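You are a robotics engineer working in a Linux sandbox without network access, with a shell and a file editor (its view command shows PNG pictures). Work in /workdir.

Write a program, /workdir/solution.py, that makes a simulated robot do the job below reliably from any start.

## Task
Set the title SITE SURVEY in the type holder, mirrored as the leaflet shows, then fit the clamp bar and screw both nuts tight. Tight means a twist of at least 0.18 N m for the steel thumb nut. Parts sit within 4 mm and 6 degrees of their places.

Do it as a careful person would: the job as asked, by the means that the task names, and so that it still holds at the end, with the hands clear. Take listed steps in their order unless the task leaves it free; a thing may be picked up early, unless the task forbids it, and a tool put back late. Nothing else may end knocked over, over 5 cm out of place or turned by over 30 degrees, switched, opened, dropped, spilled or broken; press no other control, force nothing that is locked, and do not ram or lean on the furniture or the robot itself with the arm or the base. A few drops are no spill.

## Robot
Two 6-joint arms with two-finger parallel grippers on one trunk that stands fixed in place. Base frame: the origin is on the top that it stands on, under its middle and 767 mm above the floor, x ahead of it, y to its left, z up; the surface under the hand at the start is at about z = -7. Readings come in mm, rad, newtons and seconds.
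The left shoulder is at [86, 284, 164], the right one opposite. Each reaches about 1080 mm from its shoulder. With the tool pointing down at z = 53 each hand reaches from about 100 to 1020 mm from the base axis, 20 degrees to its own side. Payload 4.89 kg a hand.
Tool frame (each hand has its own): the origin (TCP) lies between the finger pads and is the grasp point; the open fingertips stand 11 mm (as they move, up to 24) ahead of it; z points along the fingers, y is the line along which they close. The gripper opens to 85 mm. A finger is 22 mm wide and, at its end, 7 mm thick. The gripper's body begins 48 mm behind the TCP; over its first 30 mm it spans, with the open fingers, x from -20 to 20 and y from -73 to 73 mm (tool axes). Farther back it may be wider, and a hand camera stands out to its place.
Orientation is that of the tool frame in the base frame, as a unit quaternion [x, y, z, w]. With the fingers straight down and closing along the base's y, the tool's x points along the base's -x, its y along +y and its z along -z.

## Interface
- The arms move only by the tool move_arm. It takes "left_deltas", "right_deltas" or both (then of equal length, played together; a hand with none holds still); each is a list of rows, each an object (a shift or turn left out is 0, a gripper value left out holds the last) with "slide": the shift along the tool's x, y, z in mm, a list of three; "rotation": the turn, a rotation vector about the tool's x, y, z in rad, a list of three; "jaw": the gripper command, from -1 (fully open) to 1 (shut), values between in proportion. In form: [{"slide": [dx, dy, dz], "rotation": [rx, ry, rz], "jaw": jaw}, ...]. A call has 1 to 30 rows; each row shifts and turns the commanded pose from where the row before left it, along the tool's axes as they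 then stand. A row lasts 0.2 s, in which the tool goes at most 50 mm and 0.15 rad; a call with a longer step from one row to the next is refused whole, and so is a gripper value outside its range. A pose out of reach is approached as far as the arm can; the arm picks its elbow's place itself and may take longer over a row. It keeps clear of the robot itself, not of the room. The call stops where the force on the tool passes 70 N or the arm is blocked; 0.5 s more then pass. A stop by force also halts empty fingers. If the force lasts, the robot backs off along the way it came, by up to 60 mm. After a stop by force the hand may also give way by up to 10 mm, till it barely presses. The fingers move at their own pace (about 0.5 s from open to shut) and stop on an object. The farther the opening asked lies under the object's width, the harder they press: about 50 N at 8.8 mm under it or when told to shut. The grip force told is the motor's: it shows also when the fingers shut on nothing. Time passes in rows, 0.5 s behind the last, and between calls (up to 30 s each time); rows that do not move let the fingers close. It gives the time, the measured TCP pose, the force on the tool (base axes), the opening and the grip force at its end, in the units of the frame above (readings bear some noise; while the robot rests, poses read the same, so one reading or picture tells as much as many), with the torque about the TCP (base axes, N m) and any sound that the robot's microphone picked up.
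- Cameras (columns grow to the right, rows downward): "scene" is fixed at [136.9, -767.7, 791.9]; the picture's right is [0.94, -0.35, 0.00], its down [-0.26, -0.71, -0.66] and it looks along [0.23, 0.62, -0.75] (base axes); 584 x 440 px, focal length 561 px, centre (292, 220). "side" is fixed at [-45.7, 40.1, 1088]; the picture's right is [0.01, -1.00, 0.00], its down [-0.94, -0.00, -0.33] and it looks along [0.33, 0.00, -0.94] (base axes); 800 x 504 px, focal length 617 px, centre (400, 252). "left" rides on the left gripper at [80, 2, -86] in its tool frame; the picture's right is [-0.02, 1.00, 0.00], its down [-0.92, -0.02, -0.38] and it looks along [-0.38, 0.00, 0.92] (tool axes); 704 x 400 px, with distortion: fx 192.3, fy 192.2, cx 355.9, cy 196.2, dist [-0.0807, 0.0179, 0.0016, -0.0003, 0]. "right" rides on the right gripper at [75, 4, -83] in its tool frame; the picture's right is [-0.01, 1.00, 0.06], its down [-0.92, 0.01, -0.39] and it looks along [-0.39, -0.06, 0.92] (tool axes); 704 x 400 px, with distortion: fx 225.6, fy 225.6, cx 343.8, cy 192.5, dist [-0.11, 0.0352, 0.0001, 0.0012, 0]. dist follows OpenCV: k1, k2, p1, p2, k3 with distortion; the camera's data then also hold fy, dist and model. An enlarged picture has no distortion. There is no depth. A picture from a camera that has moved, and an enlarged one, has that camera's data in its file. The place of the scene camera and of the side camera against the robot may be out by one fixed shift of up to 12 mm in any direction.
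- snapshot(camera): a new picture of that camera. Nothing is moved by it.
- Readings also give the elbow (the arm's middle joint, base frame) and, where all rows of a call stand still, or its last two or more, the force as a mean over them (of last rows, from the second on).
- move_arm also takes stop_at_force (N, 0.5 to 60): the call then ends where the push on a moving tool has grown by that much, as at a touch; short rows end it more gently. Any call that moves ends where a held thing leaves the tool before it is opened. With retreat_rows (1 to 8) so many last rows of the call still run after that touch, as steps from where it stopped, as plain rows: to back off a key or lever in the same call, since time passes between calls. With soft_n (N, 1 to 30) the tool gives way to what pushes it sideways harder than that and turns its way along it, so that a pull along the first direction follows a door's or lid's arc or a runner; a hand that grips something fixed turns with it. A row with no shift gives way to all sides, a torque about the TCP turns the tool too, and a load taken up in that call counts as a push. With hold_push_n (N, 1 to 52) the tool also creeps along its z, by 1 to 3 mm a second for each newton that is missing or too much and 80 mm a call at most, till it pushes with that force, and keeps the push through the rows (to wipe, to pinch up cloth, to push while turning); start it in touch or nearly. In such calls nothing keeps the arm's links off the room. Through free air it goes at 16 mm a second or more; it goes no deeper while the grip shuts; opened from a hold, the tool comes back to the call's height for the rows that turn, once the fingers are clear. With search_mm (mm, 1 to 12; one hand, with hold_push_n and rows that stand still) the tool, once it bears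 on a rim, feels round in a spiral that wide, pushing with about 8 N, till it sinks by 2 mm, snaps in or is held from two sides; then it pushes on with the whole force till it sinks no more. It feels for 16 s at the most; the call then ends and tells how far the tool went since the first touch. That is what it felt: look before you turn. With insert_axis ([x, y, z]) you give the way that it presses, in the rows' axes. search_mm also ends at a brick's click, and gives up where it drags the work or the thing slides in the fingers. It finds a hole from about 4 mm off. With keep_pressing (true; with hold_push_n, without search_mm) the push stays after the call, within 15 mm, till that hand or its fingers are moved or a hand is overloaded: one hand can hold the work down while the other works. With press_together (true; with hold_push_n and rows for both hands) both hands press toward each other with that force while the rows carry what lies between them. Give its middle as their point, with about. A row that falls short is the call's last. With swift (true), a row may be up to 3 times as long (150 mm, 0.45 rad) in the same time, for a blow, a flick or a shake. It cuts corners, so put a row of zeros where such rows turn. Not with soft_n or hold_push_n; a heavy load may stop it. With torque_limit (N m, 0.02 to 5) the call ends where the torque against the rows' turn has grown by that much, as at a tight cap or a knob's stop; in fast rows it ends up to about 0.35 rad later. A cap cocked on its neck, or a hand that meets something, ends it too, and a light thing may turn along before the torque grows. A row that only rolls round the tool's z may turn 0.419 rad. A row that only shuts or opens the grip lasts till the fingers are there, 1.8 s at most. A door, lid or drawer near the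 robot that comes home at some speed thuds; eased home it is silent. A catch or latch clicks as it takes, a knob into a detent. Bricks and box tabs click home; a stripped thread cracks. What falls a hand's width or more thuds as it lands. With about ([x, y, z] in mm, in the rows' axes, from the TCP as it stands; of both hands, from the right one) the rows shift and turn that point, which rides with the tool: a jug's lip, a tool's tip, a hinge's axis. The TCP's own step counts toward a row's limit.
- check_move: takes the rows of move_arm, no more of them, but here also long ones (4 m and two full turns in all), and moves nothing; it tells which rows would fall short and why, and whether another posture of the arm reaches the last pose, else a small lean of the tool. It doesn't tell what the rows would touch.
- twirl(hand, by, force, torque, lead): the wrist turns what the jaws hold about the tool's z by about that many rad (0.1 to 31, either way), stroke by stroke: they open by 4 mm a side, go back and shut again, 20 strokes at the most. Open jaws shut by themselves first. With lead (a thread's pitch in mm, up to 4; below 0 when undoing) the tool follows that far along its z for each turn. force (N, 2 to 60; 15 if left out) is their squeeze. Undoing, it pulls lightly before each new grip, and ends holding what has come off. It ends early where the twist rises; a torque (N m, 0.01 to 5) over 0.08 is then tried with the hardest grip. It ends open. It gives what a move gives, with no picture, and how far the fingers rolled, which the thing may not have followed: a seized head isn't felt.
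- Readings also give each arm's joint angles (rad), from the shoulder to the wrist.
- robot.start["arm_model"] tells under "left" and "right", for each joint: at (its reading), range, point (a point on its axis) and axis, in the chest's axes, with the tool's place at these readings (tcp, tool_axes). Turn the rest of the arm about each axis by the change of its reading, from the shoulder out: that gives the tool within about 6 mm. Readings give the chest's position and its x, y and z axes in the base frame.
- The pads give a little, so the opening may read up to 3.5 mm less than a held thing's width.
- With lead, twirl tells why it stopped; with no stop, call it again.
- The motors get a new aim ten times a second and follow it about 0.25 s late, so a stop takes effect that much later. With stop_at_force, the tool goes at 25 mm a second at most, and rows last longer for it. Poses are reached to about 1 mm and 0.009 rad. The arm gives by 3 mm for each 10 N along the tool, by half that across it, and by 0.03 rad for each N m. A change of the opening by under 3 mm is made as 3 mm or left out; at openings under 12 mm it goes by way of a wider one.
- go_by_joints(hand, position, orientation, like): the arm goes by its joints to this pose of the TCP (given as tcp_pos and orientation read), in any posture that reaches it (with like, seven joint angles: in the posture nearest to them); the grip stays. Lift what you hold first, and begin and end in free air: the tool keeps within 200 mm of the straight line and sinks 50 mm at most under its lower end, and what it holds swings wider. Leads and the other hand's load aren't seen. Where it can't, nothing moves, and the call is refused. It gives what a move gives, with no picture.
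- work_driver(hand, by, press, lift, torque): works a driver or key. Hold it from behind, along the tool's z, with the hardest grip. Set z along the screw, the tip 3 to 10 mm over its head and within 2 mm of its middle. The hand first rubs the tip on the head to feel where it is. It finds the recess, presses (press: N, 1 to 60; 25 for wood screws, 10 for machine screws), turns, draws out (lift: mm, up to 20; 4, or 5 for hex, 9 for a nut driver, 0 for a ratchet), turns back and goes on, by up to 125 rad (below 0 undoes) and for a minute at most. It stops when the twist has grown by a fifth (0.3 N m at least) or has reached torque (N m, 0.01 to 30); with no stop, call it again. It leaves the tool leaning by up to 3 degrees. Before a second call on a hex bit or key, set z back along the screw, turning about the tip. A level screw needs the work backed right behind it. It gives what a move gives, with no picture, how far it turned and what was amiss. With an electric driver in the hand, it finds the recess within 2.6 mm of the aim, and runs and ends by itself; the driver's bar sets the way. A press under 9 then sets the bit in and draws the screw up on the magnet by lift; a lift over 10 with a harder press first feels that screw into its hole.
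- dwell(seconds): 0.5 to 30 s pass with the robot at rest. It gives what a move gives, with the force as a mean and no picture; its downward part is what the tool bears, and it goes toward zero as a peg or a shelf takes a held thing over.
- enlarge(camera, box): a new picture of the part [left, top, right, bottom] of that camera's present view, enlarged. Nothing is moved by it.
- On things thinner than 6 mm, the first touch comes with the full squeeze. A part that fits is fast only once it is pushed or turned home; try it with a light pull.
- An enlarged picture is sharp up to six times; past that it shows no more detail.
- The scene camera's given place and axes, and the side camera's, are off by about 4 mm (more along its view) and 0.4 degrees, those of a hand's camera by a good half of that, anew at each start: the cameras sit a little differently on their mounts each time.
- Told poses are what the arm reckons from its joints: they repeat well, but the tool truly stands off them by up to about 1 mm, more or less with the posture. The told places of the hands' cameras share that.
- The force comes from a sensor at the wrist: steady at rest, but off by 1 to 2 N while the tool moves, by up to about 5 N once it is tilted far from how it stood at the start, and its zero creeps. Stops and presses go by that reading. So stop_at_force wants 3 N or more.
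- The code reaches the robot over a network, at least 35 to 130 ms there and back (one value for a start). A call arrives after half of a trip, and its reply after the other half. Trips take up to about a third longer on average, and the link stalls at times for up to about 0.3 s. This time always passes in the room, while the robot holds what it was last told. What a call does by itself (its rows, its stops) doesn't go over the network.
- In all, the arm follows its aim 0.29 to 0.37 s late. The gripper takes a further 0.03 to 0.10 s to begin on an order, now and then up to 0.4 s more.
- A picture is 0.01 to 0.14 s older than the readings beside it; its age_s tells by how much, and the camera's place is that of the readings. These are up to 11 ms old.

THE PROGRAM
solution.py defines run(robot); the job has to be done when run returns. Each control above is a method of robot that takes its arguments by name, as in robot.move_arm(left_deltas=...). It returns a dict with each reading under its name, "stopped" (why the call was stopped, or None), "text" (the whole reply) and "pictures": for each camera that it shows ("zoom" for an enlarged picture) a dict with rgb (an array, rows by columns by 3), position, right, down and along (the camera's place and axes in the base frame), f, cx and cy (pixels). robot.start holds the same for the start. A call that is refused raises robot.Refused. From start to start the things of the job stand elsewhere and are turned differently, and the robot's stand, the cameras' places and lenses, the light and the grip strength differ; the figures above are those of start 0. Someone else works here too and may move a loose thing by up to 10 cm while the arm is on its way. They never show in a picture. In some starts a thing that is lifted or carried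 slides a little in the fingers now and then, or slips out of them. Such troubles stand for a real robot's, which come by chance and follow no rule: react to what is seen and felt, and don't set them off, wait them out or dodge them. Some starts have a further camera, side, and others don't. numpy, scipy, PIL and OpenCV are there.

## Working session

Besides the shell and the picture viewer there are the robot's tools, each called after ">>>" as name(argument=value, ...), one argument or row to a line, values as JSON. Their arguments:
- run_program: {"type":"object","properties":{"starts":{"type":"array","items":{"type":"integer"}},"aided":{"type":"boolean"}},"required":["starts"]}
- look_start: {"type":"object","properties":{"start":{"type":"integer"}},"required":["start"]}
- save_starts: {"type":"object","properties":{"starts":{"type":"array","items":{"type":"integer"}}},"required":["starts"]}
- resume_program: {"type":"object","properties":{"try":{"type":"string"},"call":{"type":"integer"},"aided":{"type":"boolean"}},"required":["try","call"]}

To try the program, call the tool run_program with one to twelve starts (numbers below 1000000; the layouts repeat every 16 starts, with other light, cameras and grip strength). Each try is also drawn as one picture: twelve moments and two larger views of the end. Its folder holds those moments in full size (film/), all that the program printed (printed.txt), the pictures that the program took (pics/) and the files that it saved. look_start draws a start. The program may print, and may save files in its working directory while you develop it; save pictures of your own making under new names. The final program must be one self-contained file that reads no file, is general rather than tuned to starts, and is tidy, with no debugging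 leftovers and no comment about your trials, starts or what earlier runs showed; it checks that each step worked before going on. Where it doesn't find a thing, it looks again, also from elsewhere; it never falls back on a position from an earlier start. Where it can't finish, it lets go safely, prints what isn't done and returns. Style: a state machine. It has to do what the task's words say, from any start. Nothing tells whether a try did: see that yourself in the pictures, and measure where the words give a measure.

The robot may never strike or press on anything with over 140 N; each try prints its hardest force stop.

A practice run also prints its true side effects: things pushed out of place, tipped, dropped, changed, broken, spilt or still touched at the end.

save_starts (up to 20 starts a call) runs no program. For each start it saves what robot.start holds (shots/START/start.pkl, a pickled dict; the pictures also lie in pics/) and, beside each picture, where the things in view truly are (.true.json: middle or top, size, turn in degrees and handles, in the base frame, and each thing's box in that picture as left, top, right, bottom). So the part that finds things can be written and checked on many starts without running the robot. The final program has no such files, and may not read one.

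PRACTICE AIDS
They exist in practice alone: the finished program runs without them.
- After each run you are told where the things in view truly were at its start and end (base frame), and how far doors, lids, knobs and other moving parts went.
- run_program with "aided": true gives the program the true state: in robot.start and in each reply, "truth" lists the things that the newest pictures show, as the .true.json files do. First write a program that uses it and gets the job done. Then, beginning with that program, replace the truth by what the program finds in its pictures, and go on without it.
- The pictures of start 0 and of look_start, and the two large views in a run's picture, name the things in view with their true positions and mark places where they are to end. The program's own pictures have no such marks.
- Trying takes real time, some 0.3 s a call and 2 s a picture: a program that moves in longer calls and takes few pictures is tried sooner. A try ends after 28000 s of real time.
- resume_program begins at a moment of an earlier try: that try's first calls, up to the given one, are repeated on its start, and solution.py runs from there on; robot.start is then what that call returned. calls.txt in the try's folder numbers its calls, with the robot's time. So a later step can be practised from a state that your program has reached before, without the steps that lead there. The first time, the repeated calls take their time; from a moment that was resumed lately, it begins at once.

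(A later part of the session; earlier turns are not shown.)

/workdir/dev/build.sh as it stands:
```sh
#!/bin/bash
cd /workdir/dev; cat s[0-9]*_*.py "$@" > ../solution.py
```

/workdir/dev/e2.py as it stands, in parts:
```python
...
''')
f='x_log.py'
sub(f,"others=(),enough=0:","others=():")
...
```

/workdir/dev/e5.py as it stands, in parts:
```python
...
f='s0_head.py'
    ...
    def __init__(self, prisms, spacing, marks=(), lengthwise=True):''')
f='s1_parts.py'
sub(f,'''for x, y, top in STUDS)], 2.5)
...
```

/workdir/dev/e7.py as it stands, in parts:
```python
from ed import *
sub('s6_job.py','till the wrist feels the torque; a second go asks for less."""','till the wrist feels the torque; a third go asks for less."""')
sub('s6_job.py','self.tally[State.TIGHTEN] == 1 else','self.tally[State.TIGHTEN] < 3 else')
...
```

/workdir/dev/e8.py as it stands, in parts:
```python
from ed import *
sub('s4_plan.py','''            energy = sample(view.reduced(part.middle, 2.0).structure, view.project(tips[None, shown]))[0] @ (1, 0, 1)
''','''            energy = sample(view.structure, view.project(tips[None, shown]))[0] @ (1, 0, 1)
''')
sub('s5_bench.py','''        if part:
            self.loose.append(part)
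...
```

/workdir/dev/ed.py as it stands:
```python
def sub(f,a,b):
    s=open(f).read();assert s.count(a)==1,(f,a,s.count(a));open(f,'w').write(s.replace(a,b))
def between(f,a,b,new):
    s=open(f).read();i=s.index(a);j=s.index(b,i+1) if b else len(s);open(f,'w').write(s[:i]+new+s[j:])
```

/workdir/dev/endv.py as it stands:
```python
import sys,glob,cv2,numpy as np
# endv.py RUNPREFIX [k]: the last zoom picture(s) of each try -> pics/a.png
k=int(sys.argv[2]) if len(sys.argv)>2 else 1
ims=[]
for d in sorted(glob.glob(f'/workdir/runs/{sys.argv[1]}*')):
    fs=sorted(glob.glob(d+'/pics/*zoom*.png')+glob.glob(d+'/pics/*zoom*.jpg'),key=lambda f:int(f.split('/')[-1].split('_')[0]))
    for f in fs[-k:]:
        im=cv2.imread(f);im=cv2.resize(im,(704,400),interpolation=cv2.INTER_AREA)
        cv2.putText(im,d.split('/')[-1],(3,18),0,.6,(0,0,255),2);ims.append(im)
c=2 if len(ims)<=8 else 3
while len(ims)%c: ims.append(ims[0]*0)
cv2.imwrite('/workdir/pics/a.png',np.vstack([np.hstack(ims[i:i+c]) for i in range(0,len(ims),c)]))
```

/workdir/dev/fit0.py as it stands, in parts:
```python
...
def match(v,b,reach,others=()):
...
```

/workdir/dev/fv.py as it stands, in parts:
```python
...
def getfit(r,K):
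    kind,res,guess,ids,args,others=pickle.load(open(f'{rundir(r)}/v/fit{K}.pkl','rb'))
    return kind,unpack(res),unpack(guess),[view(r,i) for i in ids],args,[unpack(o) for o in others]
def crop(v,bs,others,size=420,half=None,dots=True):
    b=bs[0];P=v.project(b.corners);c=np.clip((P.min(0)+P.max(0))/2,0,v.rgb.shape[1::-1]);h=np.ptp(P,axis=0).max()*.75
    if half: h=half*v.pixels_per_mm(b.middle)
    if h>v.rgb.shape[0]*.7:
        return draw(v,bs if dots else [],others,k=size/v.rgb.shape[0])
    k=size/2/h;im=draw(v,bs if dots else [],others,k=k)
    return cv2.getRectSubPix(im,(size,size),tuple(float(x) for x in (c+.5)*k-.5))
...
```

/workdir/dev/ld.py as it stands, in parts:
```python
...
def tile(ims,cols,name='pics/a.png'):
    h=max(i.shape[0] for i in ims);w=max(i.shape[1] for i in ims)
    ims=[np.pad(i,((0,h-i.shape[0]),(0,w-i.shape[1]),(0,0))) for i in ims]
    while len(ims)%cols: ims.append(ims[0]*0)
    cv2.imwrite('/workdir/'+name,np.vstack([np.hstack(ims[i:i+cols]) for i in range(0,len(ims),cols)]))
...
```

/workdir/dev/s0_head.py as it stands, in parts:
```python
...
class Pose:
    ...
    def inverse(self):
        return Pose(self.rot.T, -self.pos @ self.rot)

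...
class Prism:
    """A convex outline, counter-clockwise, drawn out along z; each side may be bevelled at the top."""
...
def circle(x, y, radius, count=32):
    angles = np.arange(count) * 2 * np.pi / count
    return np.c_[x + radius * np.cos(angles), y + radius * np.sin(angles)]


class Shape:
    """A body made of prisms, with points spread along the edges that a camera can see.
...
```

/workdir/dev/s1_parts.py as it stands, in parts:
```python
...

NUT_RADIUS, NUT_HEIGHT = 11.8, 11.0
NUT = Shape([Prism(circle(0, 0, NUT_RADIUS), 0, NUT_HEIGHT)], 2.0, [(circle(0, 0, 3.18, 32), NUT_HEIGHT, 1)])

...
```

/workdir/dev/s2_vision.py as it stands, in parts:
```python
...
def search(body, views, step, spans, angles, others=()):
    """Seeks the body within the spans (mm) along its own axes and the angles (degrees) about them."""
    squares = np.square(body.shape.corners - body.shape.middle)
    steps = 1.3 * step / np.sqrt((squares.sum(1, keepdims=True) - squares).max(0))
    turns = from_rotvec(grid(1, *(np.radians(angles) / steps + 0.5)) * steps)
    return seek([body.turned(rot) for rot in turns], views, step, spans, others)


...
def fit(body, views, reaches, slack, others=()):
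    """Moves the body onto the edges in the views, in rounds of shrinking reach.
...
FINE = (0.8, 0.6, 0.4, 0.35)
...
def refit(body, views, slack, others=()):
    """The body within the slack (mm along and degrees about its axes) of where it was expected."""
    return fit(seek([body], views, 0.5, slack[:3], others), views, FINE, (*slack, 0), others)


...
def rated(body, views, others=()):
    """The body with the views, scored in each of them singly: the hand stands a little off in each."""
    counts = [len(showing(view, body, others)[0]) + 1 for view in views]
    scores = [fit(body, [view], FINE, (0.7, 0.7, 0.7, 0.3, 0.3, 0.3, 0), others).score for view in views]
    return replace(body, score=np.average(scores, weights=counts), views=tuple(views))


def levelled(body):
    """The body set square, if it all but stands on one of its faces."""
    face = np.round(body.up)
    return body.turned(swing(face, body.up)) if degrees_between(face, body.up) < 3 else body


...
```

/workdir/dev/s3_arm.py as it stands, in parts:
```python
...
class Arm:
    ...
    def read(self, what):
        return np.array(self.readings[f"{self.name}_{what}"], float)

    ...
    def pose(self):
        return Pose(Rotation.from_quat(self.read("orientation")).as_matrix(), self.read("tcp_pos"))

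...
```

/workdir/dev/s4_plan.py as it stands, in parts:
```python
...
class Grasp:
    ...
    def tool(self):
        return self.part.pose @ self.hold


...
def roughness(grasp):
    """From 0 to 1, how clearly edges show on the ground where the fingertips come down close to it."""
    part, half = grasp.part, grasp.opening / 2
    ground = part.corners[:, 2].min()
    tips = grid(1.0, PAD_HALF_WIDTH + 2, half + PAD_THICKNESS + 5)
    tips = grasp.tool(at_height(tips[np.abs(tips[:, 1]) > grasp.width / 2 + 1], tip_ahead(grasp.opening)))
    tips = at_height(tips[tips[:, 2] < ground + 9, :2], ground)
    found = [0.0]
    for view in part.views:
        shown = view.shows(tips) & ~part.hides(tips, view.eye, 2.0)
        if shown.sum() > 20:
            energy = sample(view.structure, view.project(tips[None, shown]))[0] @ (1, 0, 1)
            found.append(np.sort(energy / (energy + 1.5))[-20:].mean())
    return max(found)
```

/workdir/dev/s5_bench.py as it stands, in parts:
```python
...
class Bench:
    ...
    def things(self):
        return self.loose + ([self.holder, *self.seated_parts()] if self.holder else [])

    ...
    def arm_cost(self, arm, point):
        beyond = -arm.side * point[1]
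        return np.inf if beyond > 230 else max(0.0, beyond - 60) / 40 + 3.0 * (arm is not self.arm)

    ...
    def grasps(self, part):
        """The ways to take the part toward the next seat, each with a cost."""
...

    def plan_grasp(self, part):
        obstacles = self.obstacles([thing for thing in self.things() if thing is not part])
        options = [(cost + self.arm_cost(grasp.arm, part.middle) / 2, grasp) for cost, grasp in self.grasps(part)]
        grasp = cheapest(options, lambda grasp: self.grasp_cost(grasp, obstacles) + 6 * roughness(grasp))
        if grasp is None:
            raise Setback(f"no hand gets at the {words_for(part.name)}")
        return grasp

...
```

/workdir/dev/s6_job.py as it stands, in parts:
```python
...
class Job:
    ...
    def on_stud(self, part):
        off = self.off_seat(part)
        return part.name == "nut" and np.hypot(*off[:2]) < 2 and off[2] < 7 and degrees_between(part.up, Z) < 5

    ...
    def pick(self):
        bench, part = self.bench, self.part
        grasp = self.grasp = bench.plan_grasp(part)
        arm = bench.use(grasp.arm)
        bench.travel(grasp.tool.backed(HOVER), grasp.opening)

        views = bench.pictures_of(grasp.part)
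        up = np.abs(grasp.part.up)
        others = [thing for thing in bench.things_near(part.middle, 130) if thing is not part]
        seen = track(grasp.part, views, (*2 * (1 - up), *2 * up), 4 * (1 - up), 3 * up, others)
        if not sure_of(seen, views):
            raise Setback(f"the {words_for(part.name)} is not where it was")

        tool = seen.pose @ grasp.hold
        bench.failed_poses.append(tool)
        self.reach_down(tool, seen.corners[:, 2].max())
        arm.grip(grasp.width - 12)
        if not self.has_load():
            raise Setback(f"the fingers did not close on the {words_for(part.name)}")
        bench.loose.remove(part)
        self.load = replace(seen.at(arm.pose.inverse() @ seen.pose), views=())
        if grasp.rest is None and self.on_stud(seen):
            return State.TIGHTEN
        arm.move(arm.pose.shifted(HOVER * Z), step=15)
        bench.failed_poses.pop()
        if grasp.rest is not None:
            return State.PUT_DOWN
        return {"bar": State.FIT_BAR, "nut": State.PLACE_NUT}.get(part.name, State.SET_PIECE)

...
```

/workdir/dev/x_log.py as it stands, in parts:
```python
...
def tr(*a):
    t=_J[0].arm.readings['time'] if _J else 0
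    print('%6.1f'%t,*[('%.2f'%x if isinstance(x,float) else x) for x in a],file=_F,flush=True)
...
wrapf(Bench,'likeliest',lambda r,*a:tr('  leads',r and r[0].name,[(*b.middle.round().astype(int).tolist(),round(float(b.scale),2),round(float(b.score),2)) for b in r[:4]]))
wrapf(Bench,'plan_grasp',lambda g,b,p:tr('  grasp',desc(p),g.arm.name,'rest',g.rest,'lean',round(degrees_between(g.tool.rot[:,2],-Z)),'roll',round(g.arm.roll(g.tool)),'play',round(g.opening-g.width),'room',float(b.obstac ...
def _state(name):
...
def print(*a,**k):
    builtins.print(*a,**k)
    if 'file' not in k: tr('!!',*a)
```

View /workdir/pics/a.png

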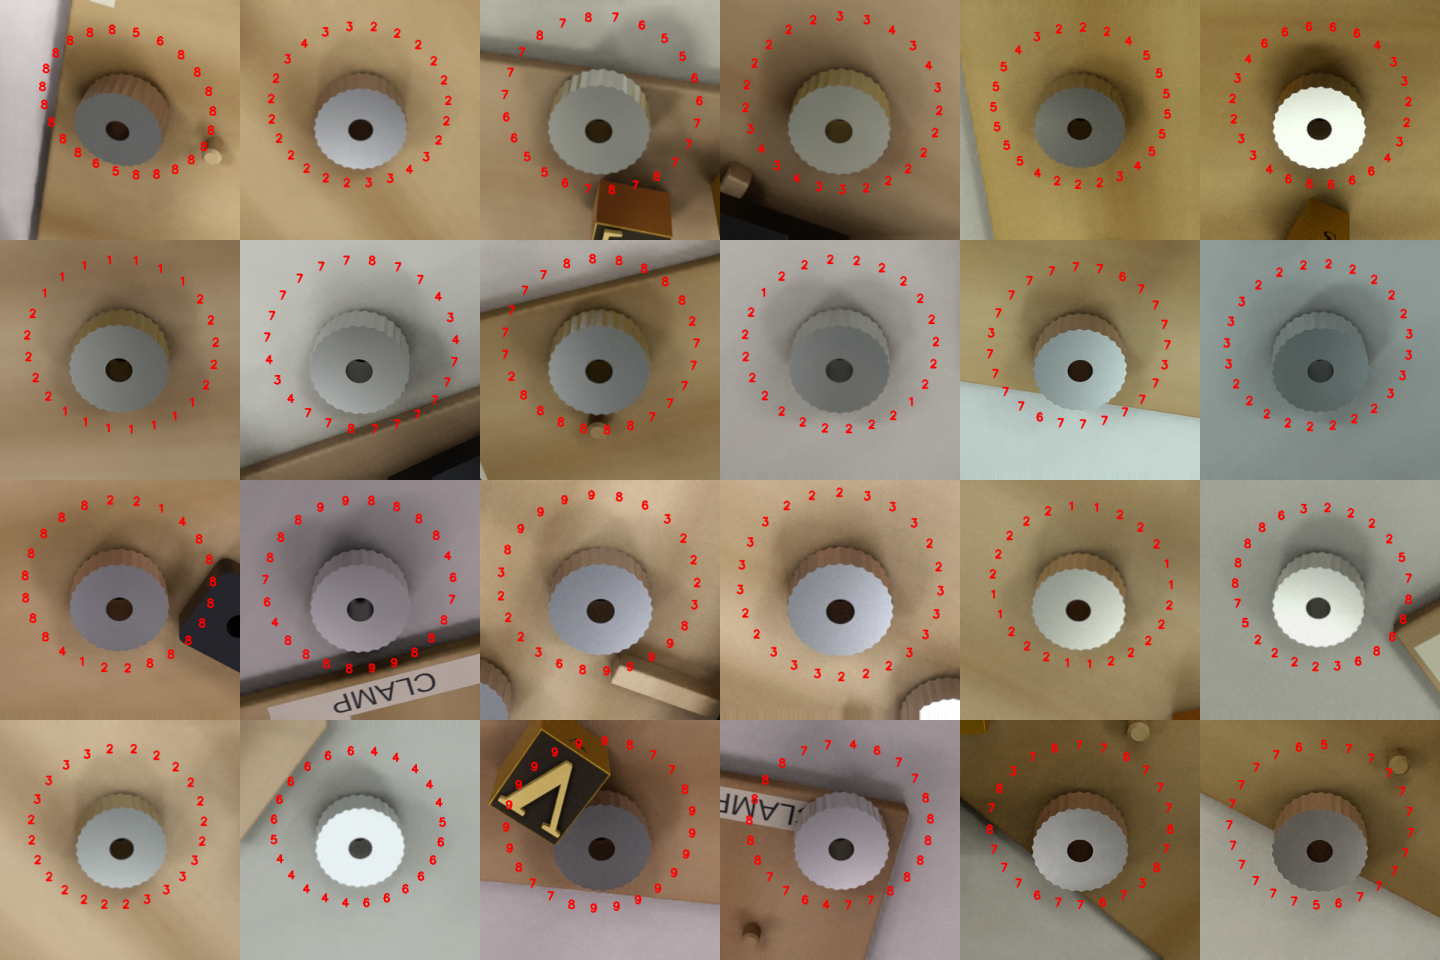

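```bash
cd /workdir/dev; cat > t41.py <<'E'
from fv import *
import re
ims=[]
for d in sorted(glob.glob('/workdir/runs/02[25]*')):
    r=d.split('/')[-1];L=open(d+'/trace.txt').read().split('\n')
    for i,l in enumerate(L):
        if re.match(r' *[\d.]+ PLACE_NUT',l):
            blk=[]
            for m in L[i+1:i+9]:
                blk.append(m)
                if 'load firm' in m: break
            K=[int(k) for m in blk for k in re.findall(r'#(\d+)',m)]
            if len(K)<2: continue
            F=[getfit(r,k) for k in K];v=F[0][3][0];inv=v.tool.inverse()
            T=[t for t in (v.l['truth'] or []) if 'nut' in t['name'] and np.linalg.norm(t['centre']-F[0][1].middle)<15]
            print(r,K,'taken',inv(F[0][2].middle).round(1),*[f'{inv(f[1].middle).round(1)} {f[1].score:.2f}' for f in F],'truth',[(inv(t['centre']).round(1).tolist(),t['tilt']) for t in T])
            if len(ims)<24: ims+=[crop(v,[f[1]],[],300,half=19) for f in F]
tile(ims,4)
E
python3 t41.py
```

```text
022_start10 [138, 139] taken [ 0.2  0.3 23.1] [ 0.3  0.  23.2] 0.73 [-2.3  0.1 26. ] 0.89 truth [([-0.2, -0.4, 24.4], 0)]
022_start211 [125, 126] taken [ 0.4 -0.1 22.4] [-0.  -0.1 22.4] 0.74 [ 0.7 -0.1 21.6] 0.78 truth [([-0.1, -0.5, 22.6], 0)]
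022_start214 [140, 141] taken [ 0.1  0.2 23.1] [ 0.4  0.  23.2] 0.70 [-2.7 -0.1 26.6] 0.93 truth [([0.1, 0.4, 25.3], 0)]
022_start214 [145, 146] taken [ 0.7  0.1 23. ] [ 0.3 -0.  23.1] 0.70 [-2.2 -0.1 25.8] 0.91 truth [([0.0, 0.6, 24.1], 0)]
022_start214 [161, 162] taken [-0.1 -0.2 22.5] [ 1.2  0.1 22.6] 0.79 [-2.3 -0.1 26.5] 0.94 truth [([-0.5, -0.0, 25.5], 0)]
022_start216 [168, 169] taken [-0.4 -0.7 22.3] [ 0.2 -0.  22.3] 0.73 [-3.1  0.2 26. ] 0.94 truth [([0.4, -0.3, 23.5], 0)]
025_start1009 [169, 170] taken [-0.2  0.3 22.3] [ 0.3  0.2 22.3] 0.67 [-3.6  0.1 26.8] 0.78 truth []
025_start1009 [174, 175] taken [ 0.1  0.3 22. ] [ 0.4  0.1 22. ] 0.61 [ 1.5  0.3 20.8] 0.64 truth []
025_start1009 [180, 181] taken [ 0.1 -0.1 22.5] [ 0.2  0.  22.6] 0.70 [-3.3  0.1 26.6] 0.89 truth []
025_start1019 [128, 129] taken [ 0.1 -0.2 22.9] [ 0.2 -0.1 22.9] 0.73 [-1.9 -0.2 24.9] 0.76 truth []
025_start1019 [144, 145] taken [ 0.5  0.3 23.1] [ 0.4  0.  23.2] 0.75 [-2.4 -0.2 26.4] 0.87 truth []
025_start1020 [136, 137] taken [ 0.   0.3 22.5] [ 0.7  0.1 22.5] 0.75 [-8.7 -0.3 24.5] 0.42 truth []
025_start1020 [141, 142] taken [ 0.3  0.6 23.4] [ 0.7  0.1 23.4] 0.74 [-2.3  0.4 17.6] 0.57 truth []
```

View /workdir/pics/a.png

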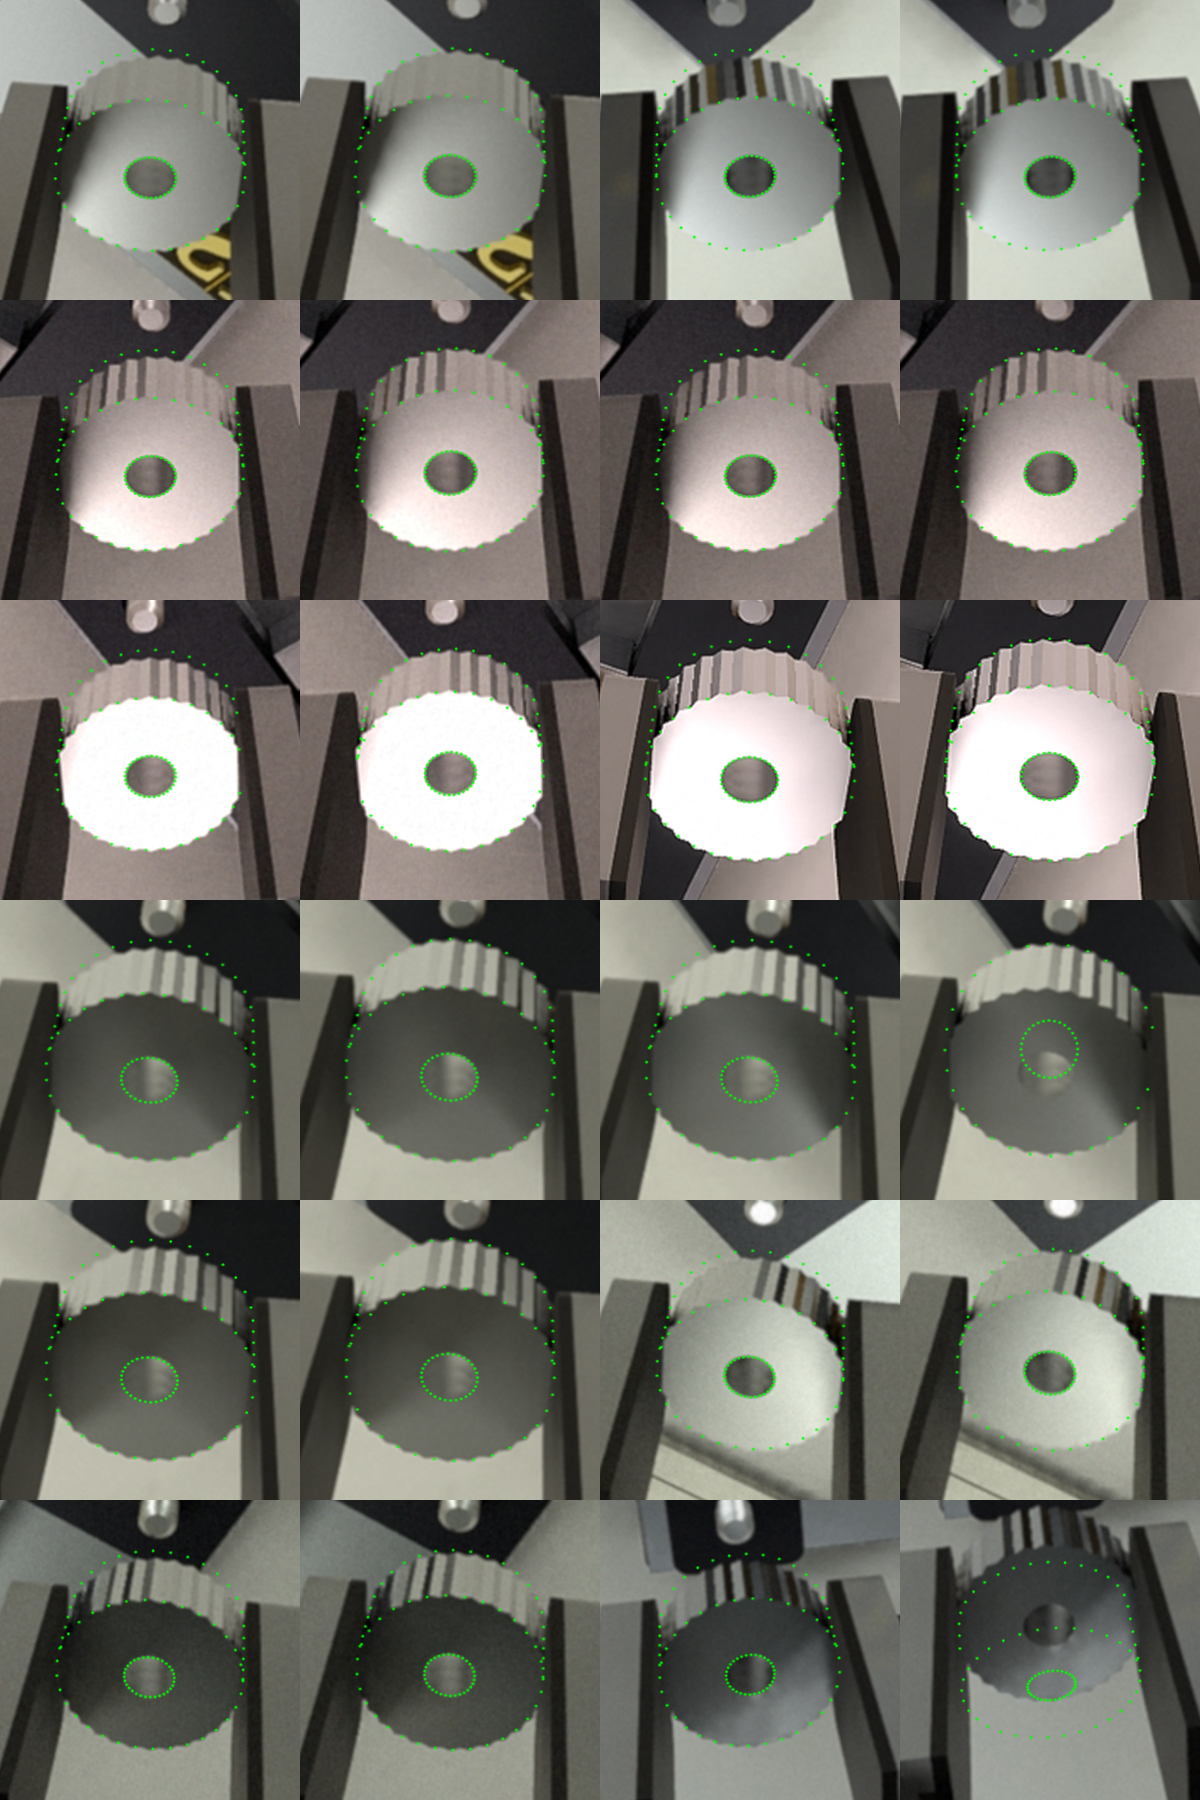

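```bash
cd /workdir/dev; cat > t42.py <<'E'
from fv import *
import re
A=[];B=[];C=[]
for d in sorted(glob.glob('/workdir/runs/02[25]*')):
    r=d.split('/')[-1];L=open(d+'/trace.txt').read().split('\n');n=0;m=0
    for i,l in enumerate(L):
        if re.search(r"locate #\d+ \[\d+, \d+\] 'nut'.*score 0\.[789]",l) and n<1:
            n+=1;f=getfit(r,int(re.search(r'#(\d+)',l)[1]));A.append((levelled(f[1]),f[3]))
        if re.search(r"refit #\d+ \[\d+\] 'nut'",l) and 'PLACE_NUT' in ''.join(L[i-3:i]) and m<1:
            m+=1;f=getfit(r,int(re.search(r'#(\d+)',l)[1]));B.append((f[2],f[3],f[4][0]))
print(len(A),len(B))
for R,z0,z1,hr in [(11.8,0,11,3.18),(11.6,0,11,3.18),(11.4,0,11,3.18),(11.8,.8,11,3.18),(11.6,.8,11,3.18),(11.8,1.4,11,3.18),(11.6,.5,10.5,3.18),(11.6,.8,11,3.05)]:
    S=Shape([Prism(circle(0,0,R),z0,z1)],2.0,[(circle(0,0,hr,32),11,1)])
    a=[fit(replace(b,shape=S),V,FINE,(3,3,3,.1,.1,0,0)) for b,V in A]
    sa=[rated(x,V).score for x,(b,V) in zip(a,A)]
    h=[refit(replace(b,shape=S),V,sl) for b,V,sl in B]
    print(R,z0,z1,hr,'desk %.3f min %.2f dz %.2f'%(np.mean(sa),min(sa),np.mean([x.pose.pos[2]-b.pose.pos[2] for x,(b,V) in zip(a,A)])),'hand %.3f min %.2f'%(np.mean([x.score for x in h]),min(x.score for x in h)),'dx %.2f sd %.2f'%tuple(f([(x.pose.pos-b.pose.pos)@V[0].tool.rot[:,0] for x,(b,V,sl) in zip(h,B)]) for f in (np.mean,np.std)))
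E
python3 t42.py
```

```text
20 17
11.8 0 11 3.18 desk 0.960 min 0.90 dz -0.00 hand 0.778 min 0.70 dx 0.01 sd 0.48
11.6 0 11 3.18 desk 0.894 min 0.77 dz 0.08 hand 0.809 min 0.65 dx -0.15 sd 0.48
11.4 0 11 3.18 desk 0.684 min 0.56 dz 0.15 hand 0.801 min 0.70 dx -0.22 sd 0.46
11.8 0.8 11 3.18 desk 0.947 min 0.90 dz 0.03 hand 0.822 min 0.73 dx -0.05 sd 0.47
11.6 0.8 11 3.18 desk 0.895 min 0.78 dz 0.10 hand 0.883 min 0.74 dx -0.16 sd 0.45
11.8 1.4 11 3.18 desk 0.976 min 0.93 dz 0.04 hand 0.882 min 0.81 dx -0.05 sd 0.46
11.6 0.5 10.5 3.18 desk 0.814 min 0.72 dz 0.10 hand 0.850 min 0.66 dx -0.27 sd 0.45
11.6 0.8 11 3.05 desk 0.891 min 0.82 dz 0.22 hand 0.879 min 0.74 dx -0.17 sd 0.45
```

```bash
cd /workdir/dev; sed -i 's/^for R,z0,z1,hr in .*/for R,z0,z1,hr in [(R,z,11,3.18) for R in (11.8,11.7) for z in (1.1,1.4,1.7,2.0,2.4)]:/' t42.py; cat >> t42.py <<'E'
tile([crop(v,[b],[],400,half=17,dots=d) for b,V in A[:8:2] for v in V[:1] for d in (0,1)],4)
E
python3 t42.py
```

```text
20 17
11.8 1.1 11 3.18 desk 0.961 min 0.93 dz 0.04 hand 0.854 min 0.76 dx -0.07 sd 0.46
11.8 1.4 11 3.18 desk 0.976 min 0.93 dz 0.04 hand 0.882 min 0.81 dx -0.05 sd 0.46
11.8 1.7 11 3.18 desk 0.976 min 0.92 dz 0.01 hand 0.887 min 0.83 dx -0.00 sd 0.46
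11.8 2.0 11 3.18 desk 0.977 min 0.91 dz -0.01 hand 0.885 min 0.84 dx 0.07 sd 0.47
11.8 2.4 11 3.18 desk 0.976 min 0.92 dz -0.03 hand 0.887 min 0.83 dx 0.12 sd 0.47
11.7 1.1 11 3.18 desk 0.961 min 0.88 dz 0.06 hand 0.888 min 0.78 dx -0.11 sd 0.46
11.7 1.4 11 3.18 desk 0.970 min 0.85 dz 0.04 hand 0.898 min 0.80 dx -0.07 sd 0.46
11.7 1.7 11 3.18 desk 0.970 min 0.86 dz 0.01 hand 0.903 min 0.83 dx -0.01 sd 0.47
11.7 2.0 11 3.18 desk 0.972 min 0.89 dz -0.01 hand 0.904 min 0.83 dx 0.06 sd 0.47
11.7 2.4 11 3.18 desk 0.958 min 0.82 dz -0.02 hand 0.875 min 0.81 dx 0.07 sd 0.47
```

View /workdir/pics/a.png

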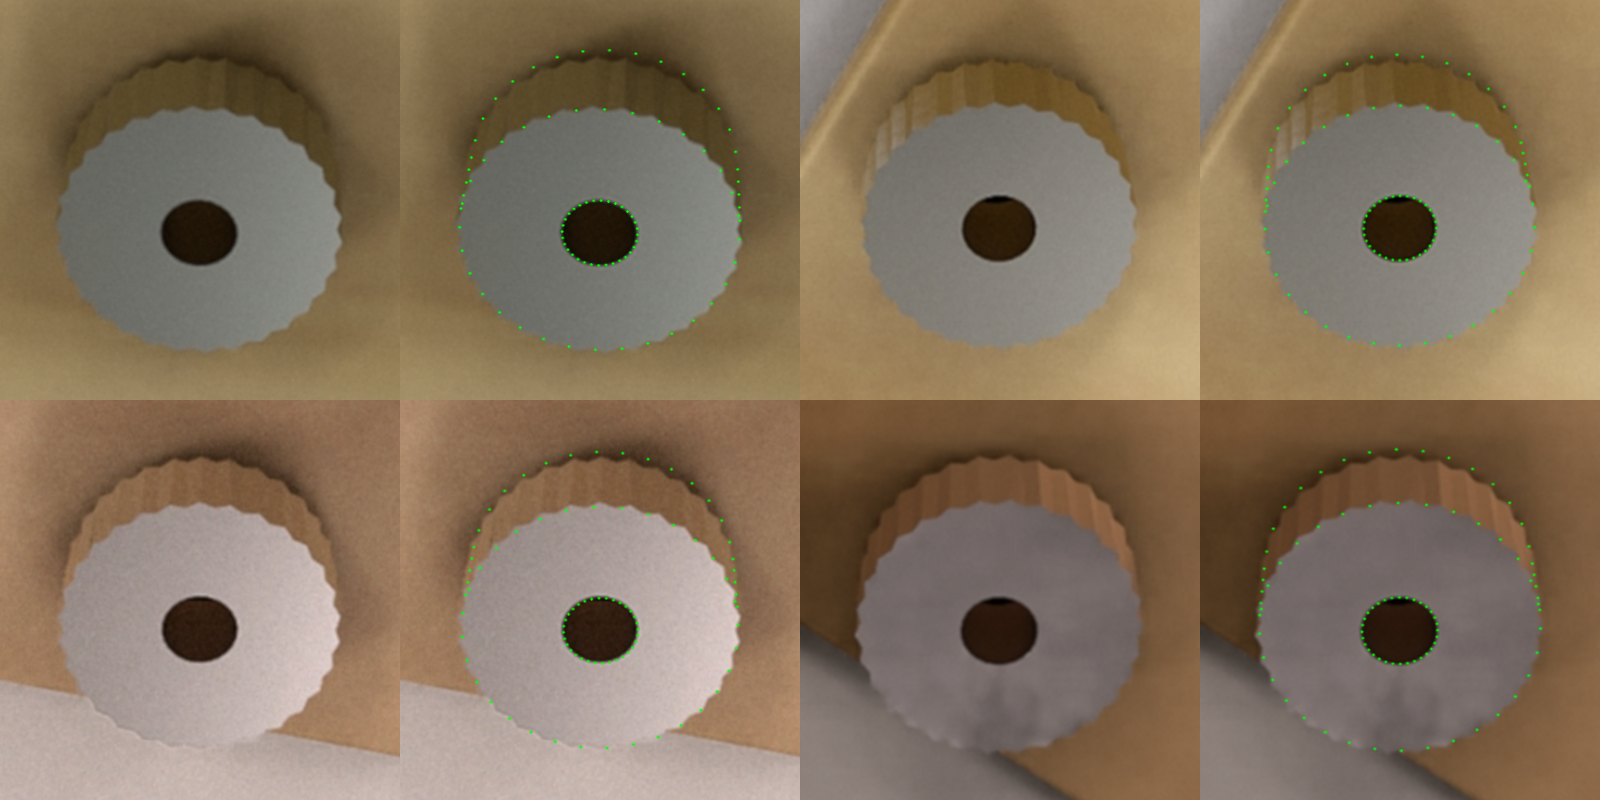

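```bash
cd /workdir/dev; cat > e9.py <<'E'
from ed import *
sub('s1_parts.py','''NUT_RADIUS, NUT_HEIGHT = 11.8, 11.0
NUT = Shape([Prism(circle(0, 0, NUT_RADIUS), 0, NUT_HEIGHT)], 2.0, [(circle(0, 0, 3.18, 32), NUT_HEIGHT, 1)])''',
'''NUT_RADIUS, NUT_HEIGHT, NUT_BOSS = 11.75, 11.0, 1.9
NUT = Shape([Prism(circle(0, 0, NUT_RADIUS), NUT_BOSS, NUT_HEIGHT), Prism(circle(0, 0, 7, 8), 0, NUT_BOSS)],
            2.0, [(circle(0, 0, 3.18, 32), NUT_HEIGHT, 1)])''')
sub('s4_plan.py','    return max(found)','    return max(found) ** 2')
sub('s5_bench.py','''    def plan_grasp(self, part):
        obstacles = self.obstacles([thing for thing in self.things() if thing is not part])
        options = [(cost + self.arm_cost(grasp.arm, part.middle) / 2, grasp) for cost, grasp in self.grasps(part)]
''','''    def plan_grasp(self, part, may_shift):
        obstacles = self.obstacles([thing for thing in self.things() if thing is not part])
        options = [(cost + self.arm_cost(grasp.arm, part.middle) / 2, grasp) for cost, grasp in self.grasps(part)
                   if may_shift or grasp.rest is None]
''')
sub('s6_job.py','bench.plan_grasp(part)','bench.plan_grasp(part, may_shift=not self.on_stud(part))')
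sub('x_log.py',"lambda g,b,p:tr('  grasp'","lambda g,b,p,**k:tr('  grasp'")
E
python3 e9.py; cd ..; grep -h -B3 "!! The \(letter\|space\).* sits badly" runs/02[25]*/trace.txt | grep  "refit\|locate\|firm" | sed 's/ at \[.*score//' | cut -c1-130 | head -60
```

```text
 526.2    refit #84 [120] 'R' 0.89 [-2.01  0.73 -0.34  0.36  0.54 -0.07]
 526.2    locate #85 [120] 'R' 0.81 [-1.16  0.28 -0.44  0.    6.67  0.  ]
 526.2   load firm False [-3.   0.2 26.1] tilt 0.48
 840.1    refit #113 [196] 'R' 0.79 [-1.66 -0.75 -0.46 -0.37  0.43 -0.36]
 840.1    locate #114 [196] 'R' 0.93 [ 0.43 -0.31  0.12 -0.02  1.98  0.  ]
 840.1   load firm False [-4.2  0.1 30. ] tilt 2.11
 926.5    refit #134 [212] 'E' 0.77 [-1.94 -0.43 -0.37 -0.36 -0.46 -0.35]
 926.5    locate #135 [212] 'E' 0.83 [-0.93  0.   -0.87 -0.01  5.2   0.  ]
 926.5   load firm False [-4.9  0.1 30.9] tilt 5.05
 822.2    refit #108 [184] 'R' 0.87 [-1.39  0.64 -0.43  0.17  0.01 -0.3 ]
 822.2    locate #109 [184] 'R' 0.94 [ 0.02  0.45  1.43 -0.    0.55 -0.01]
 822.2   load firm False [-4.1 -0.1 28.5] tilt 0.65
 409.8    refit #49 [92] 'T' 0.76 [-2.28 -0.68 -0.24  0.03  0.4   0.11]
 409.8    locate #50 [92] 'T' 0.68 [-7.25 -0.16  0.06 -0.01 18.92  0.06]
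 409.8   load firm False [-2.8 -0.9 25.9] tilt 0.56
 463.6    refit #63 [103] 'E' 0.54 [-1.2  -1.04 -0.04  0.36 -0.08 -0.07]
 463.6    locate #64 [103] 'E' 0.92 [ 0.49 -0.62 -5.49 -0.    5.03  0.  ]
 463.6   load firm False [-7.1 -0.1 34.9] tilt 5.15
 448.4    refit #59 [100] 'E' 0.81 [-2.13  0.59 -0.34  0.19  0.05 -0.  ]
 448.4    locate #60 [100] 'E' 0.92 [-0.32  0.45  0.74  0.    1.29 -0.  ]
 448.4   load firm False [-4.9 -0.  28.9] tilt 1.40
 797.7    refit #122 [185] 'Y' 0.72 [-1.13 -0.   -0.25 -0.02  0.   -0.17]
 797.7    locate #123 [185] 'Y' 0.92 [ 1.2   0.47 -0.25  0.    1.61  0.  ]
 797.7   load firm False [-4.   0.3 30.3] tilt 1.70
 309.6    refit #34 [81] 'S' 0.70 [-1.94 -0.69 -0.16  0.69 -0.89 -0.02]
 309.6    locate #35 [81] 'S' 0.90 [ 0.71 -0.19 -0.64 -0.    0.9   0.  ]
 309.6   load firm False [-6.8  0.1 30.4] tilt 0.91
```

```bash
cd /workdir; grep -h -B6 -A1 "!! PICK" runs/025_start1011/trace.txt runs/025_start1015/trace.txt | cut -c1-200; grep -c "^ *[0-9.]* SURVEY" runs/025*/trace.txt | tr '\n' ' '; python3 dev/endv.py "025_start10[01][8935]"
```

```text
 296.1   track #40 [83] 'T' 0.99 [-0.88  0.32 -0.    0.    0.    0.14] 0.32
 297.0     mv r 1 [499.9 160.4  54.9] err [ 0.41 -0.41 -0.82 -0.11  0.    0.17] F [-0.1  0.3  0.3]
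 299.0     mv r 6 [501.  160.7  28.7] err [-0.68 -0.07  0.38 -0.11  0.    0.17] F [ 0.1 -0.4  0. ]
 300.0     mv r 2 [499.8 160.   29.6] err [ 0.5  -0.81 -0.52 -0.11  0.    0.17] F [ 0.6 -0.6  0.2]
 301.1     mv r 2 [500.2 161.1  29. ] err [ 0.13  0.3   0.08 -0.11  0.    0.17] F [ 0.4 -0.3 -0.1]
 302.3     grip 8.29 8.50
 302.3 !! PICK: the fingers did not close on the letter T.
 302.3   at right [500. 161.  28.] lean 0 roll -44 gap 8.50 F [ 0.5 -0.1  0.1]
--
 620.4 PICK 12 call 501 cpu 122
 620.4   grasp 'nut' at [ 184.4 -178.7   -1.5] yaw 0.0 up [ 0. -0.  1.] sc 1.031 score 0.94 right rest None lean 0 roll 27 play 6 room 25.00 rough 0.05
 628.2     mv r 21 [ 184.4 -178.7   65.3] err [ 0.01 -0.    0.64 -0.26 -0.02  0.  ] F [ 1.4  0.3 -0.1]
 628.2   track #122 [146] 'nut' 0.96 [ 0.1  -0.37 -0.   -0.   -0.   -0.06]
 629.2     mv r 1 [ 184.4 -178.9   45.7] err [ 0.28  0.26  0.24 -0.16  0.04  0.03] F [ 1.  -0.1  0.6]
 631.2   call 506 move_arm stopped in row 5 (right hand): the force on the tool changed by as much as was asked; the commanded pose now lies on the row's line, as far along as the tool got
 631.2 !! PICK: the fingers met something on their way down.
 631.2   at right [ 185. -179.   22.] lean 0 roll 27 gap 29.90 F [0.9 0.2 1.1]
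runs/025_start1008/trace.txt:1 runs/025_start1009/trace.txt:2 runs/025_start1011/trace.txt:3 runs/025_start1012/trace.txt:2 runs/025_start1013/trace.txt:1 runs/025_start1014/trace.txt:1 runs/025_start1015/trace.txt:1 runs/025_start1016/trace.txt:1 runs/025_start1019/trace.txt:1 runs/025_start1020/trace.txt:2 runs/025_start1021/trace.txt:1 runs/025_start1023/trace.txt:1 
```

```bash
cd /workdir; for s in 1011 1009 1012 1020; do echo == $s; awk '/ SURVEY /{n++} n>=2&&/ PICK /{exit} n>=2' runs/025_start$s/trace.txt | grep -v " mv \|  cal " | sed 's/ yaw.*score//' | cut -c1-170 | head -34; done
```

```text
== 1011
 328.7 SURVEY 2 call 261 cpu 105
 356.5   leads unknown [(262, 310, 7, 1.0, 0.26), (272, 34, 7, 1.0, 0.16)]
 370.7   identify #43 [118, 119] ' ' at [257.8 306.   -8.3] 0.44 0.00
 391.1   identify #44 [120, 121] ' ' at [262.6  31.6  12. ] 0.64 0.00
 391.1 CHOOSE 2 call 334 cpu 113
 391.1 SURVEY 2 call 334 cpu 113
 443.1   identify #45 [150, 151] 'I' at [264.9 309.1  -5.8] 0.44 0.02
 443.1   leads unknown [(580, 174, 7, 1.0, 0.76), (262, 310, 7, 1.0, 0.38), (602, 176, 7, 1.0, 0.16), (272, 34, 7, 1.0, 0.14)]
 455.4   identify #46 [152, 153] 'T' at [588.4 170.6   1.6] 0.93 0.41
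 455.4 CHOOSE 2 call 407 cpu 119
== 1009
 720.6 SURVEY 9 call 488 cpu 137
 751.5 !! A place could not be inspected: no hand gets to look there.
 759.5   identify #114 [170, 171] ' ' at [468.9  59.   24.5] 0.49 0.00
 773.5   identify #115 [172, 173] 'V' at [448.7 230.8  11.6] 0.64 -0.11
 781.1   identify #116 [172, 173, 174] 'U' at [445.2 232.   10.8] 0.64 -0.12
 785.2   identify #117 [172, 173, 174, 175] 'U' at [446.4 229.9  11.5] 0.65 -0.09
 790.9   identify #118 [176, 177] 'E' at [447.2 344.7  13.2] 0.96 0.36
 795.9   identify #119 [178, 179] 'R' at [464.3 377.   13.7] 0.71 -0.09
 803.5   identify #120 [178, 179, 180] 'U' at [464.3 378.5  11.6] 0.68 -0.09
 813.5   identify #121 [178, 179, 180, 181] 'U' at [464.4 378.6  11.6] 0.64 -0.14
 813.5   leads unknown [(530, -482, 8, 1.0, 0.42), (532, -460, 8, 1.0, 0.25), (468, 54, 8, 1.0, 0.28)]
 813.5 CHOOSE 9 call 585 cpu 148
== 1012
 438.4 SURVEY 4 call 320 cpu 112
 476.9   identify #59 [130, 131] ' ' at [ 421.5 -224.6    9.9] 0.97 0.00
 480.8   identify #60 [130, 131, 132] ' ' at [ 421.6 -224.7   10.2] 0.96 0.00
 480.8   leads unknown [(258, -318, 9, 1.0, 0.15), (270, 94, 9, 1.0, 0.13), (218, 242, 9, 1.0, 0.15)]
 480.8 CHOOSE 4 call 387 cpu 118
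== 1020
 746.0 SURVEY 11 call 516 cpu 142
 776.4   leads bar [(213, -387, 11, 0.94, 0.76), (202, -417, 2, 0.94, 0.52)]
 810.8    locate #118 [174, 175, 176, 177] 'bar' at [ 213.9 -387.3   11. ] 0.55 [ 0.37 -0.64  0.25  0.98 -1.66 -0.42]
 810.8    locate #119 [174, 175, 176, 177] 'bar' at [ 213.6 -386.9   11.9] 0.87 [ 0.25 -0.45  0.86 -5.31  0.14 -0.07]
 810.8 CHOOSE 11 call 590 cpu 167
```

```bash
cd /workdir/dev; cat > endv.py <<'E'
import sys,glob,cv2,numpy as np
# endv.py RUNPREFIX: the review views (one of each end and the middle) of each try -> pics/a.png
rows=[]
for d in sorted(glob.glob(f'/workdir/runs/{sys.argv[1]}*')):
    if 'clamped' not in open(d+'/printed.txt').read() and len(sys.argv)<3: continue
    fs=sorted(glob.glob(d+'/pics/*zoom*.png'),key=lambda f:int(f.split('/')[-1].split('_')[0]))
    ims=[cv2.resize(cv2.imread(fs[i]),(320,182),interpolation=cv2.INTER_AREA) for i in (-5,-4,-1,-3,-2)]
    cv2.putText(ims[0],d.split('start')[-1],(3,18),0,.6,(0,0,255),2);rows.append(np.hstack(ims))
cv2.imwrite('/workdir/pics/a.png',np.vstack(rows))
E
python3 endv.py 025; ./build.sh x_log.py
```

```text
(no output)
```

View /workdir/pics/a.png

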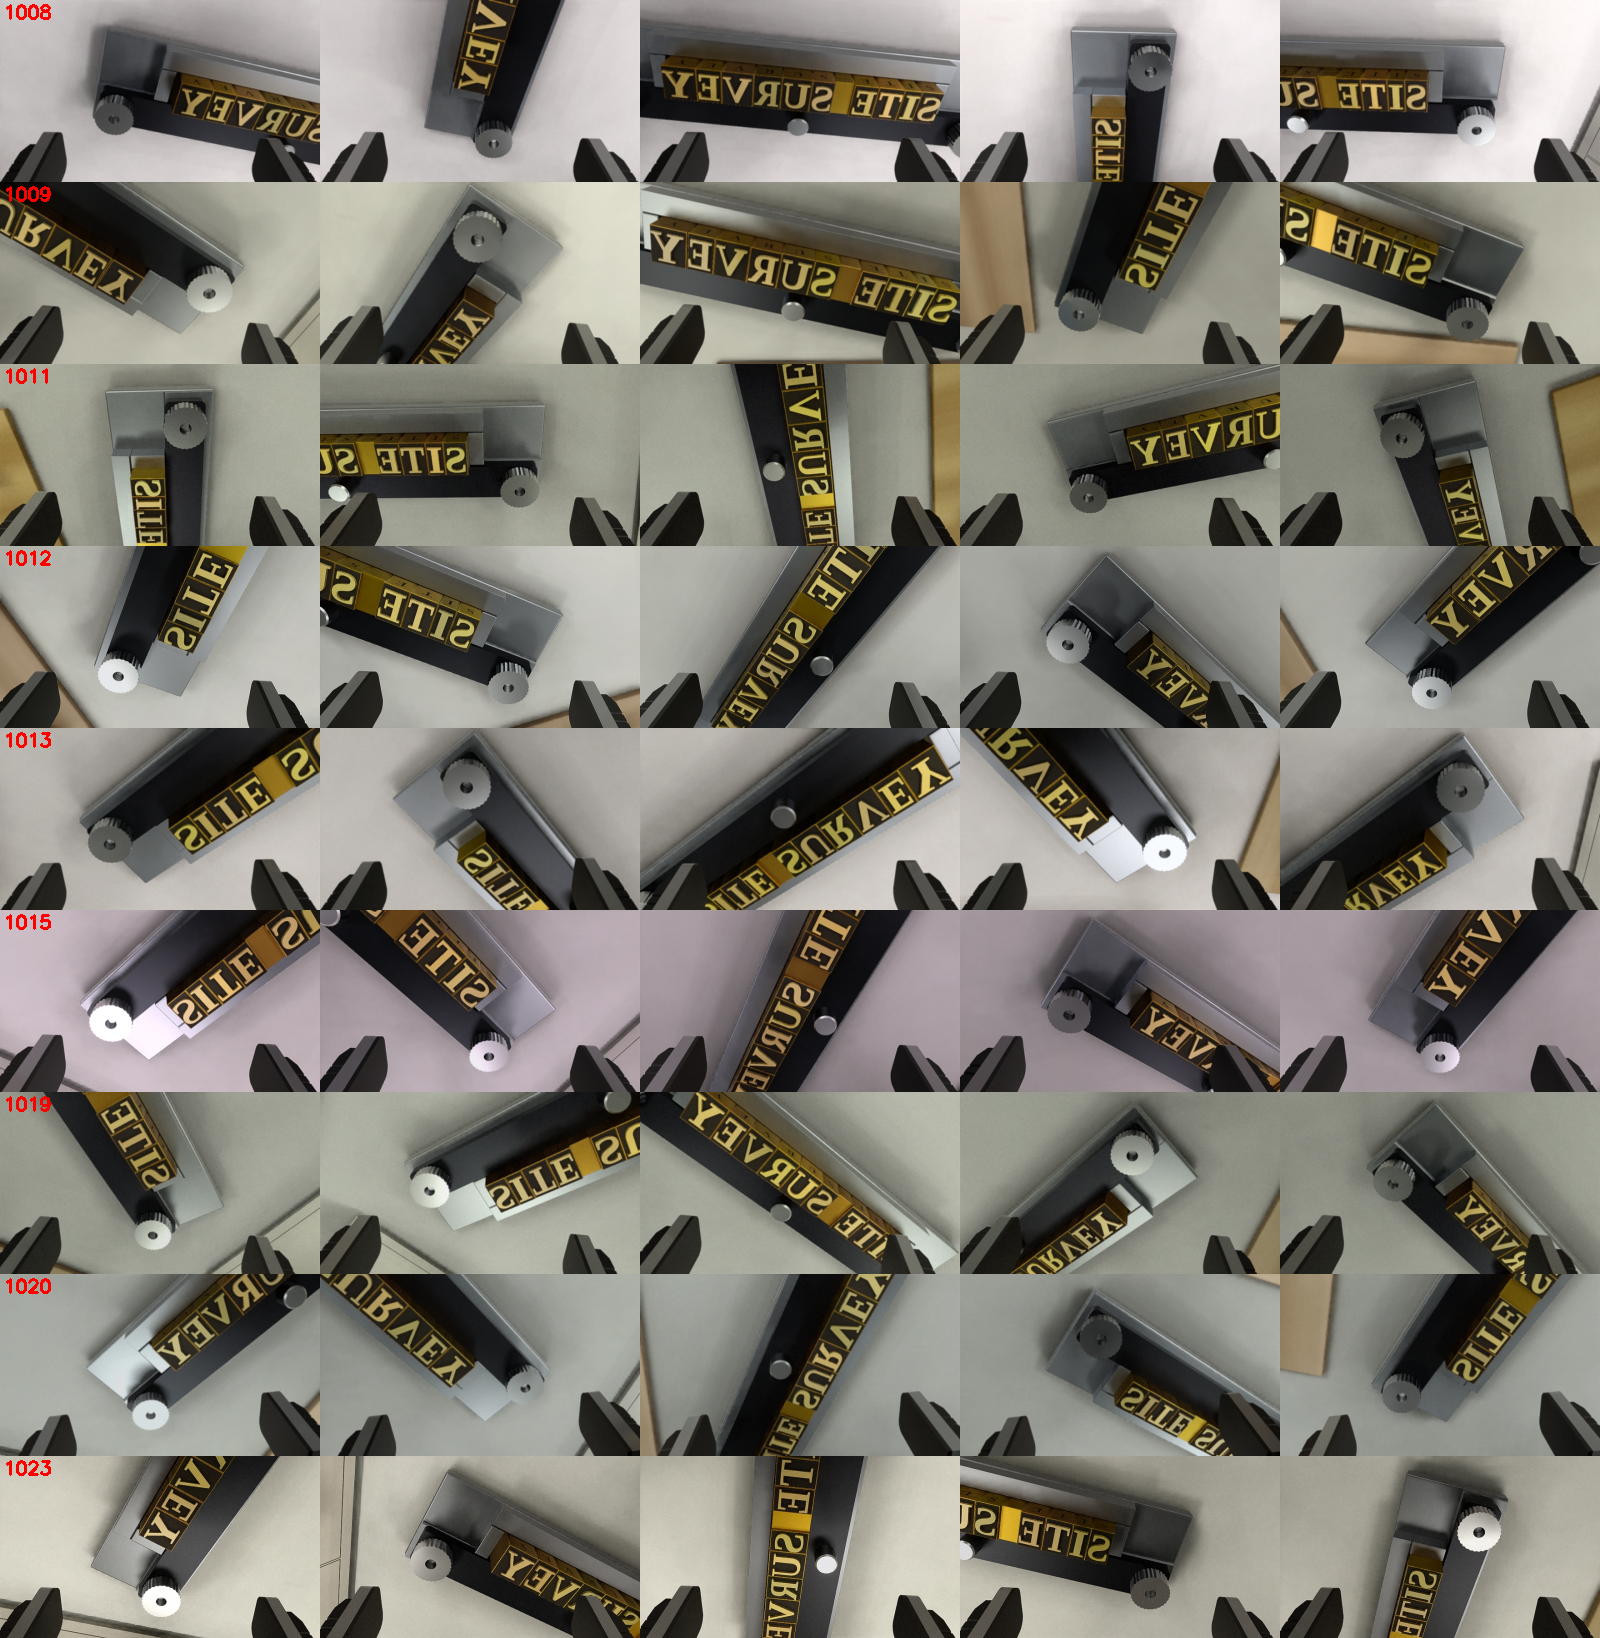

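```bash
cd /workdir; (for i in $(seq 1 400); do free -m | awk '/Mem/{print $3}'; sleep 10; done > /tmp/mem.txt &) ; sleep 1
```

```text
(no output)
```

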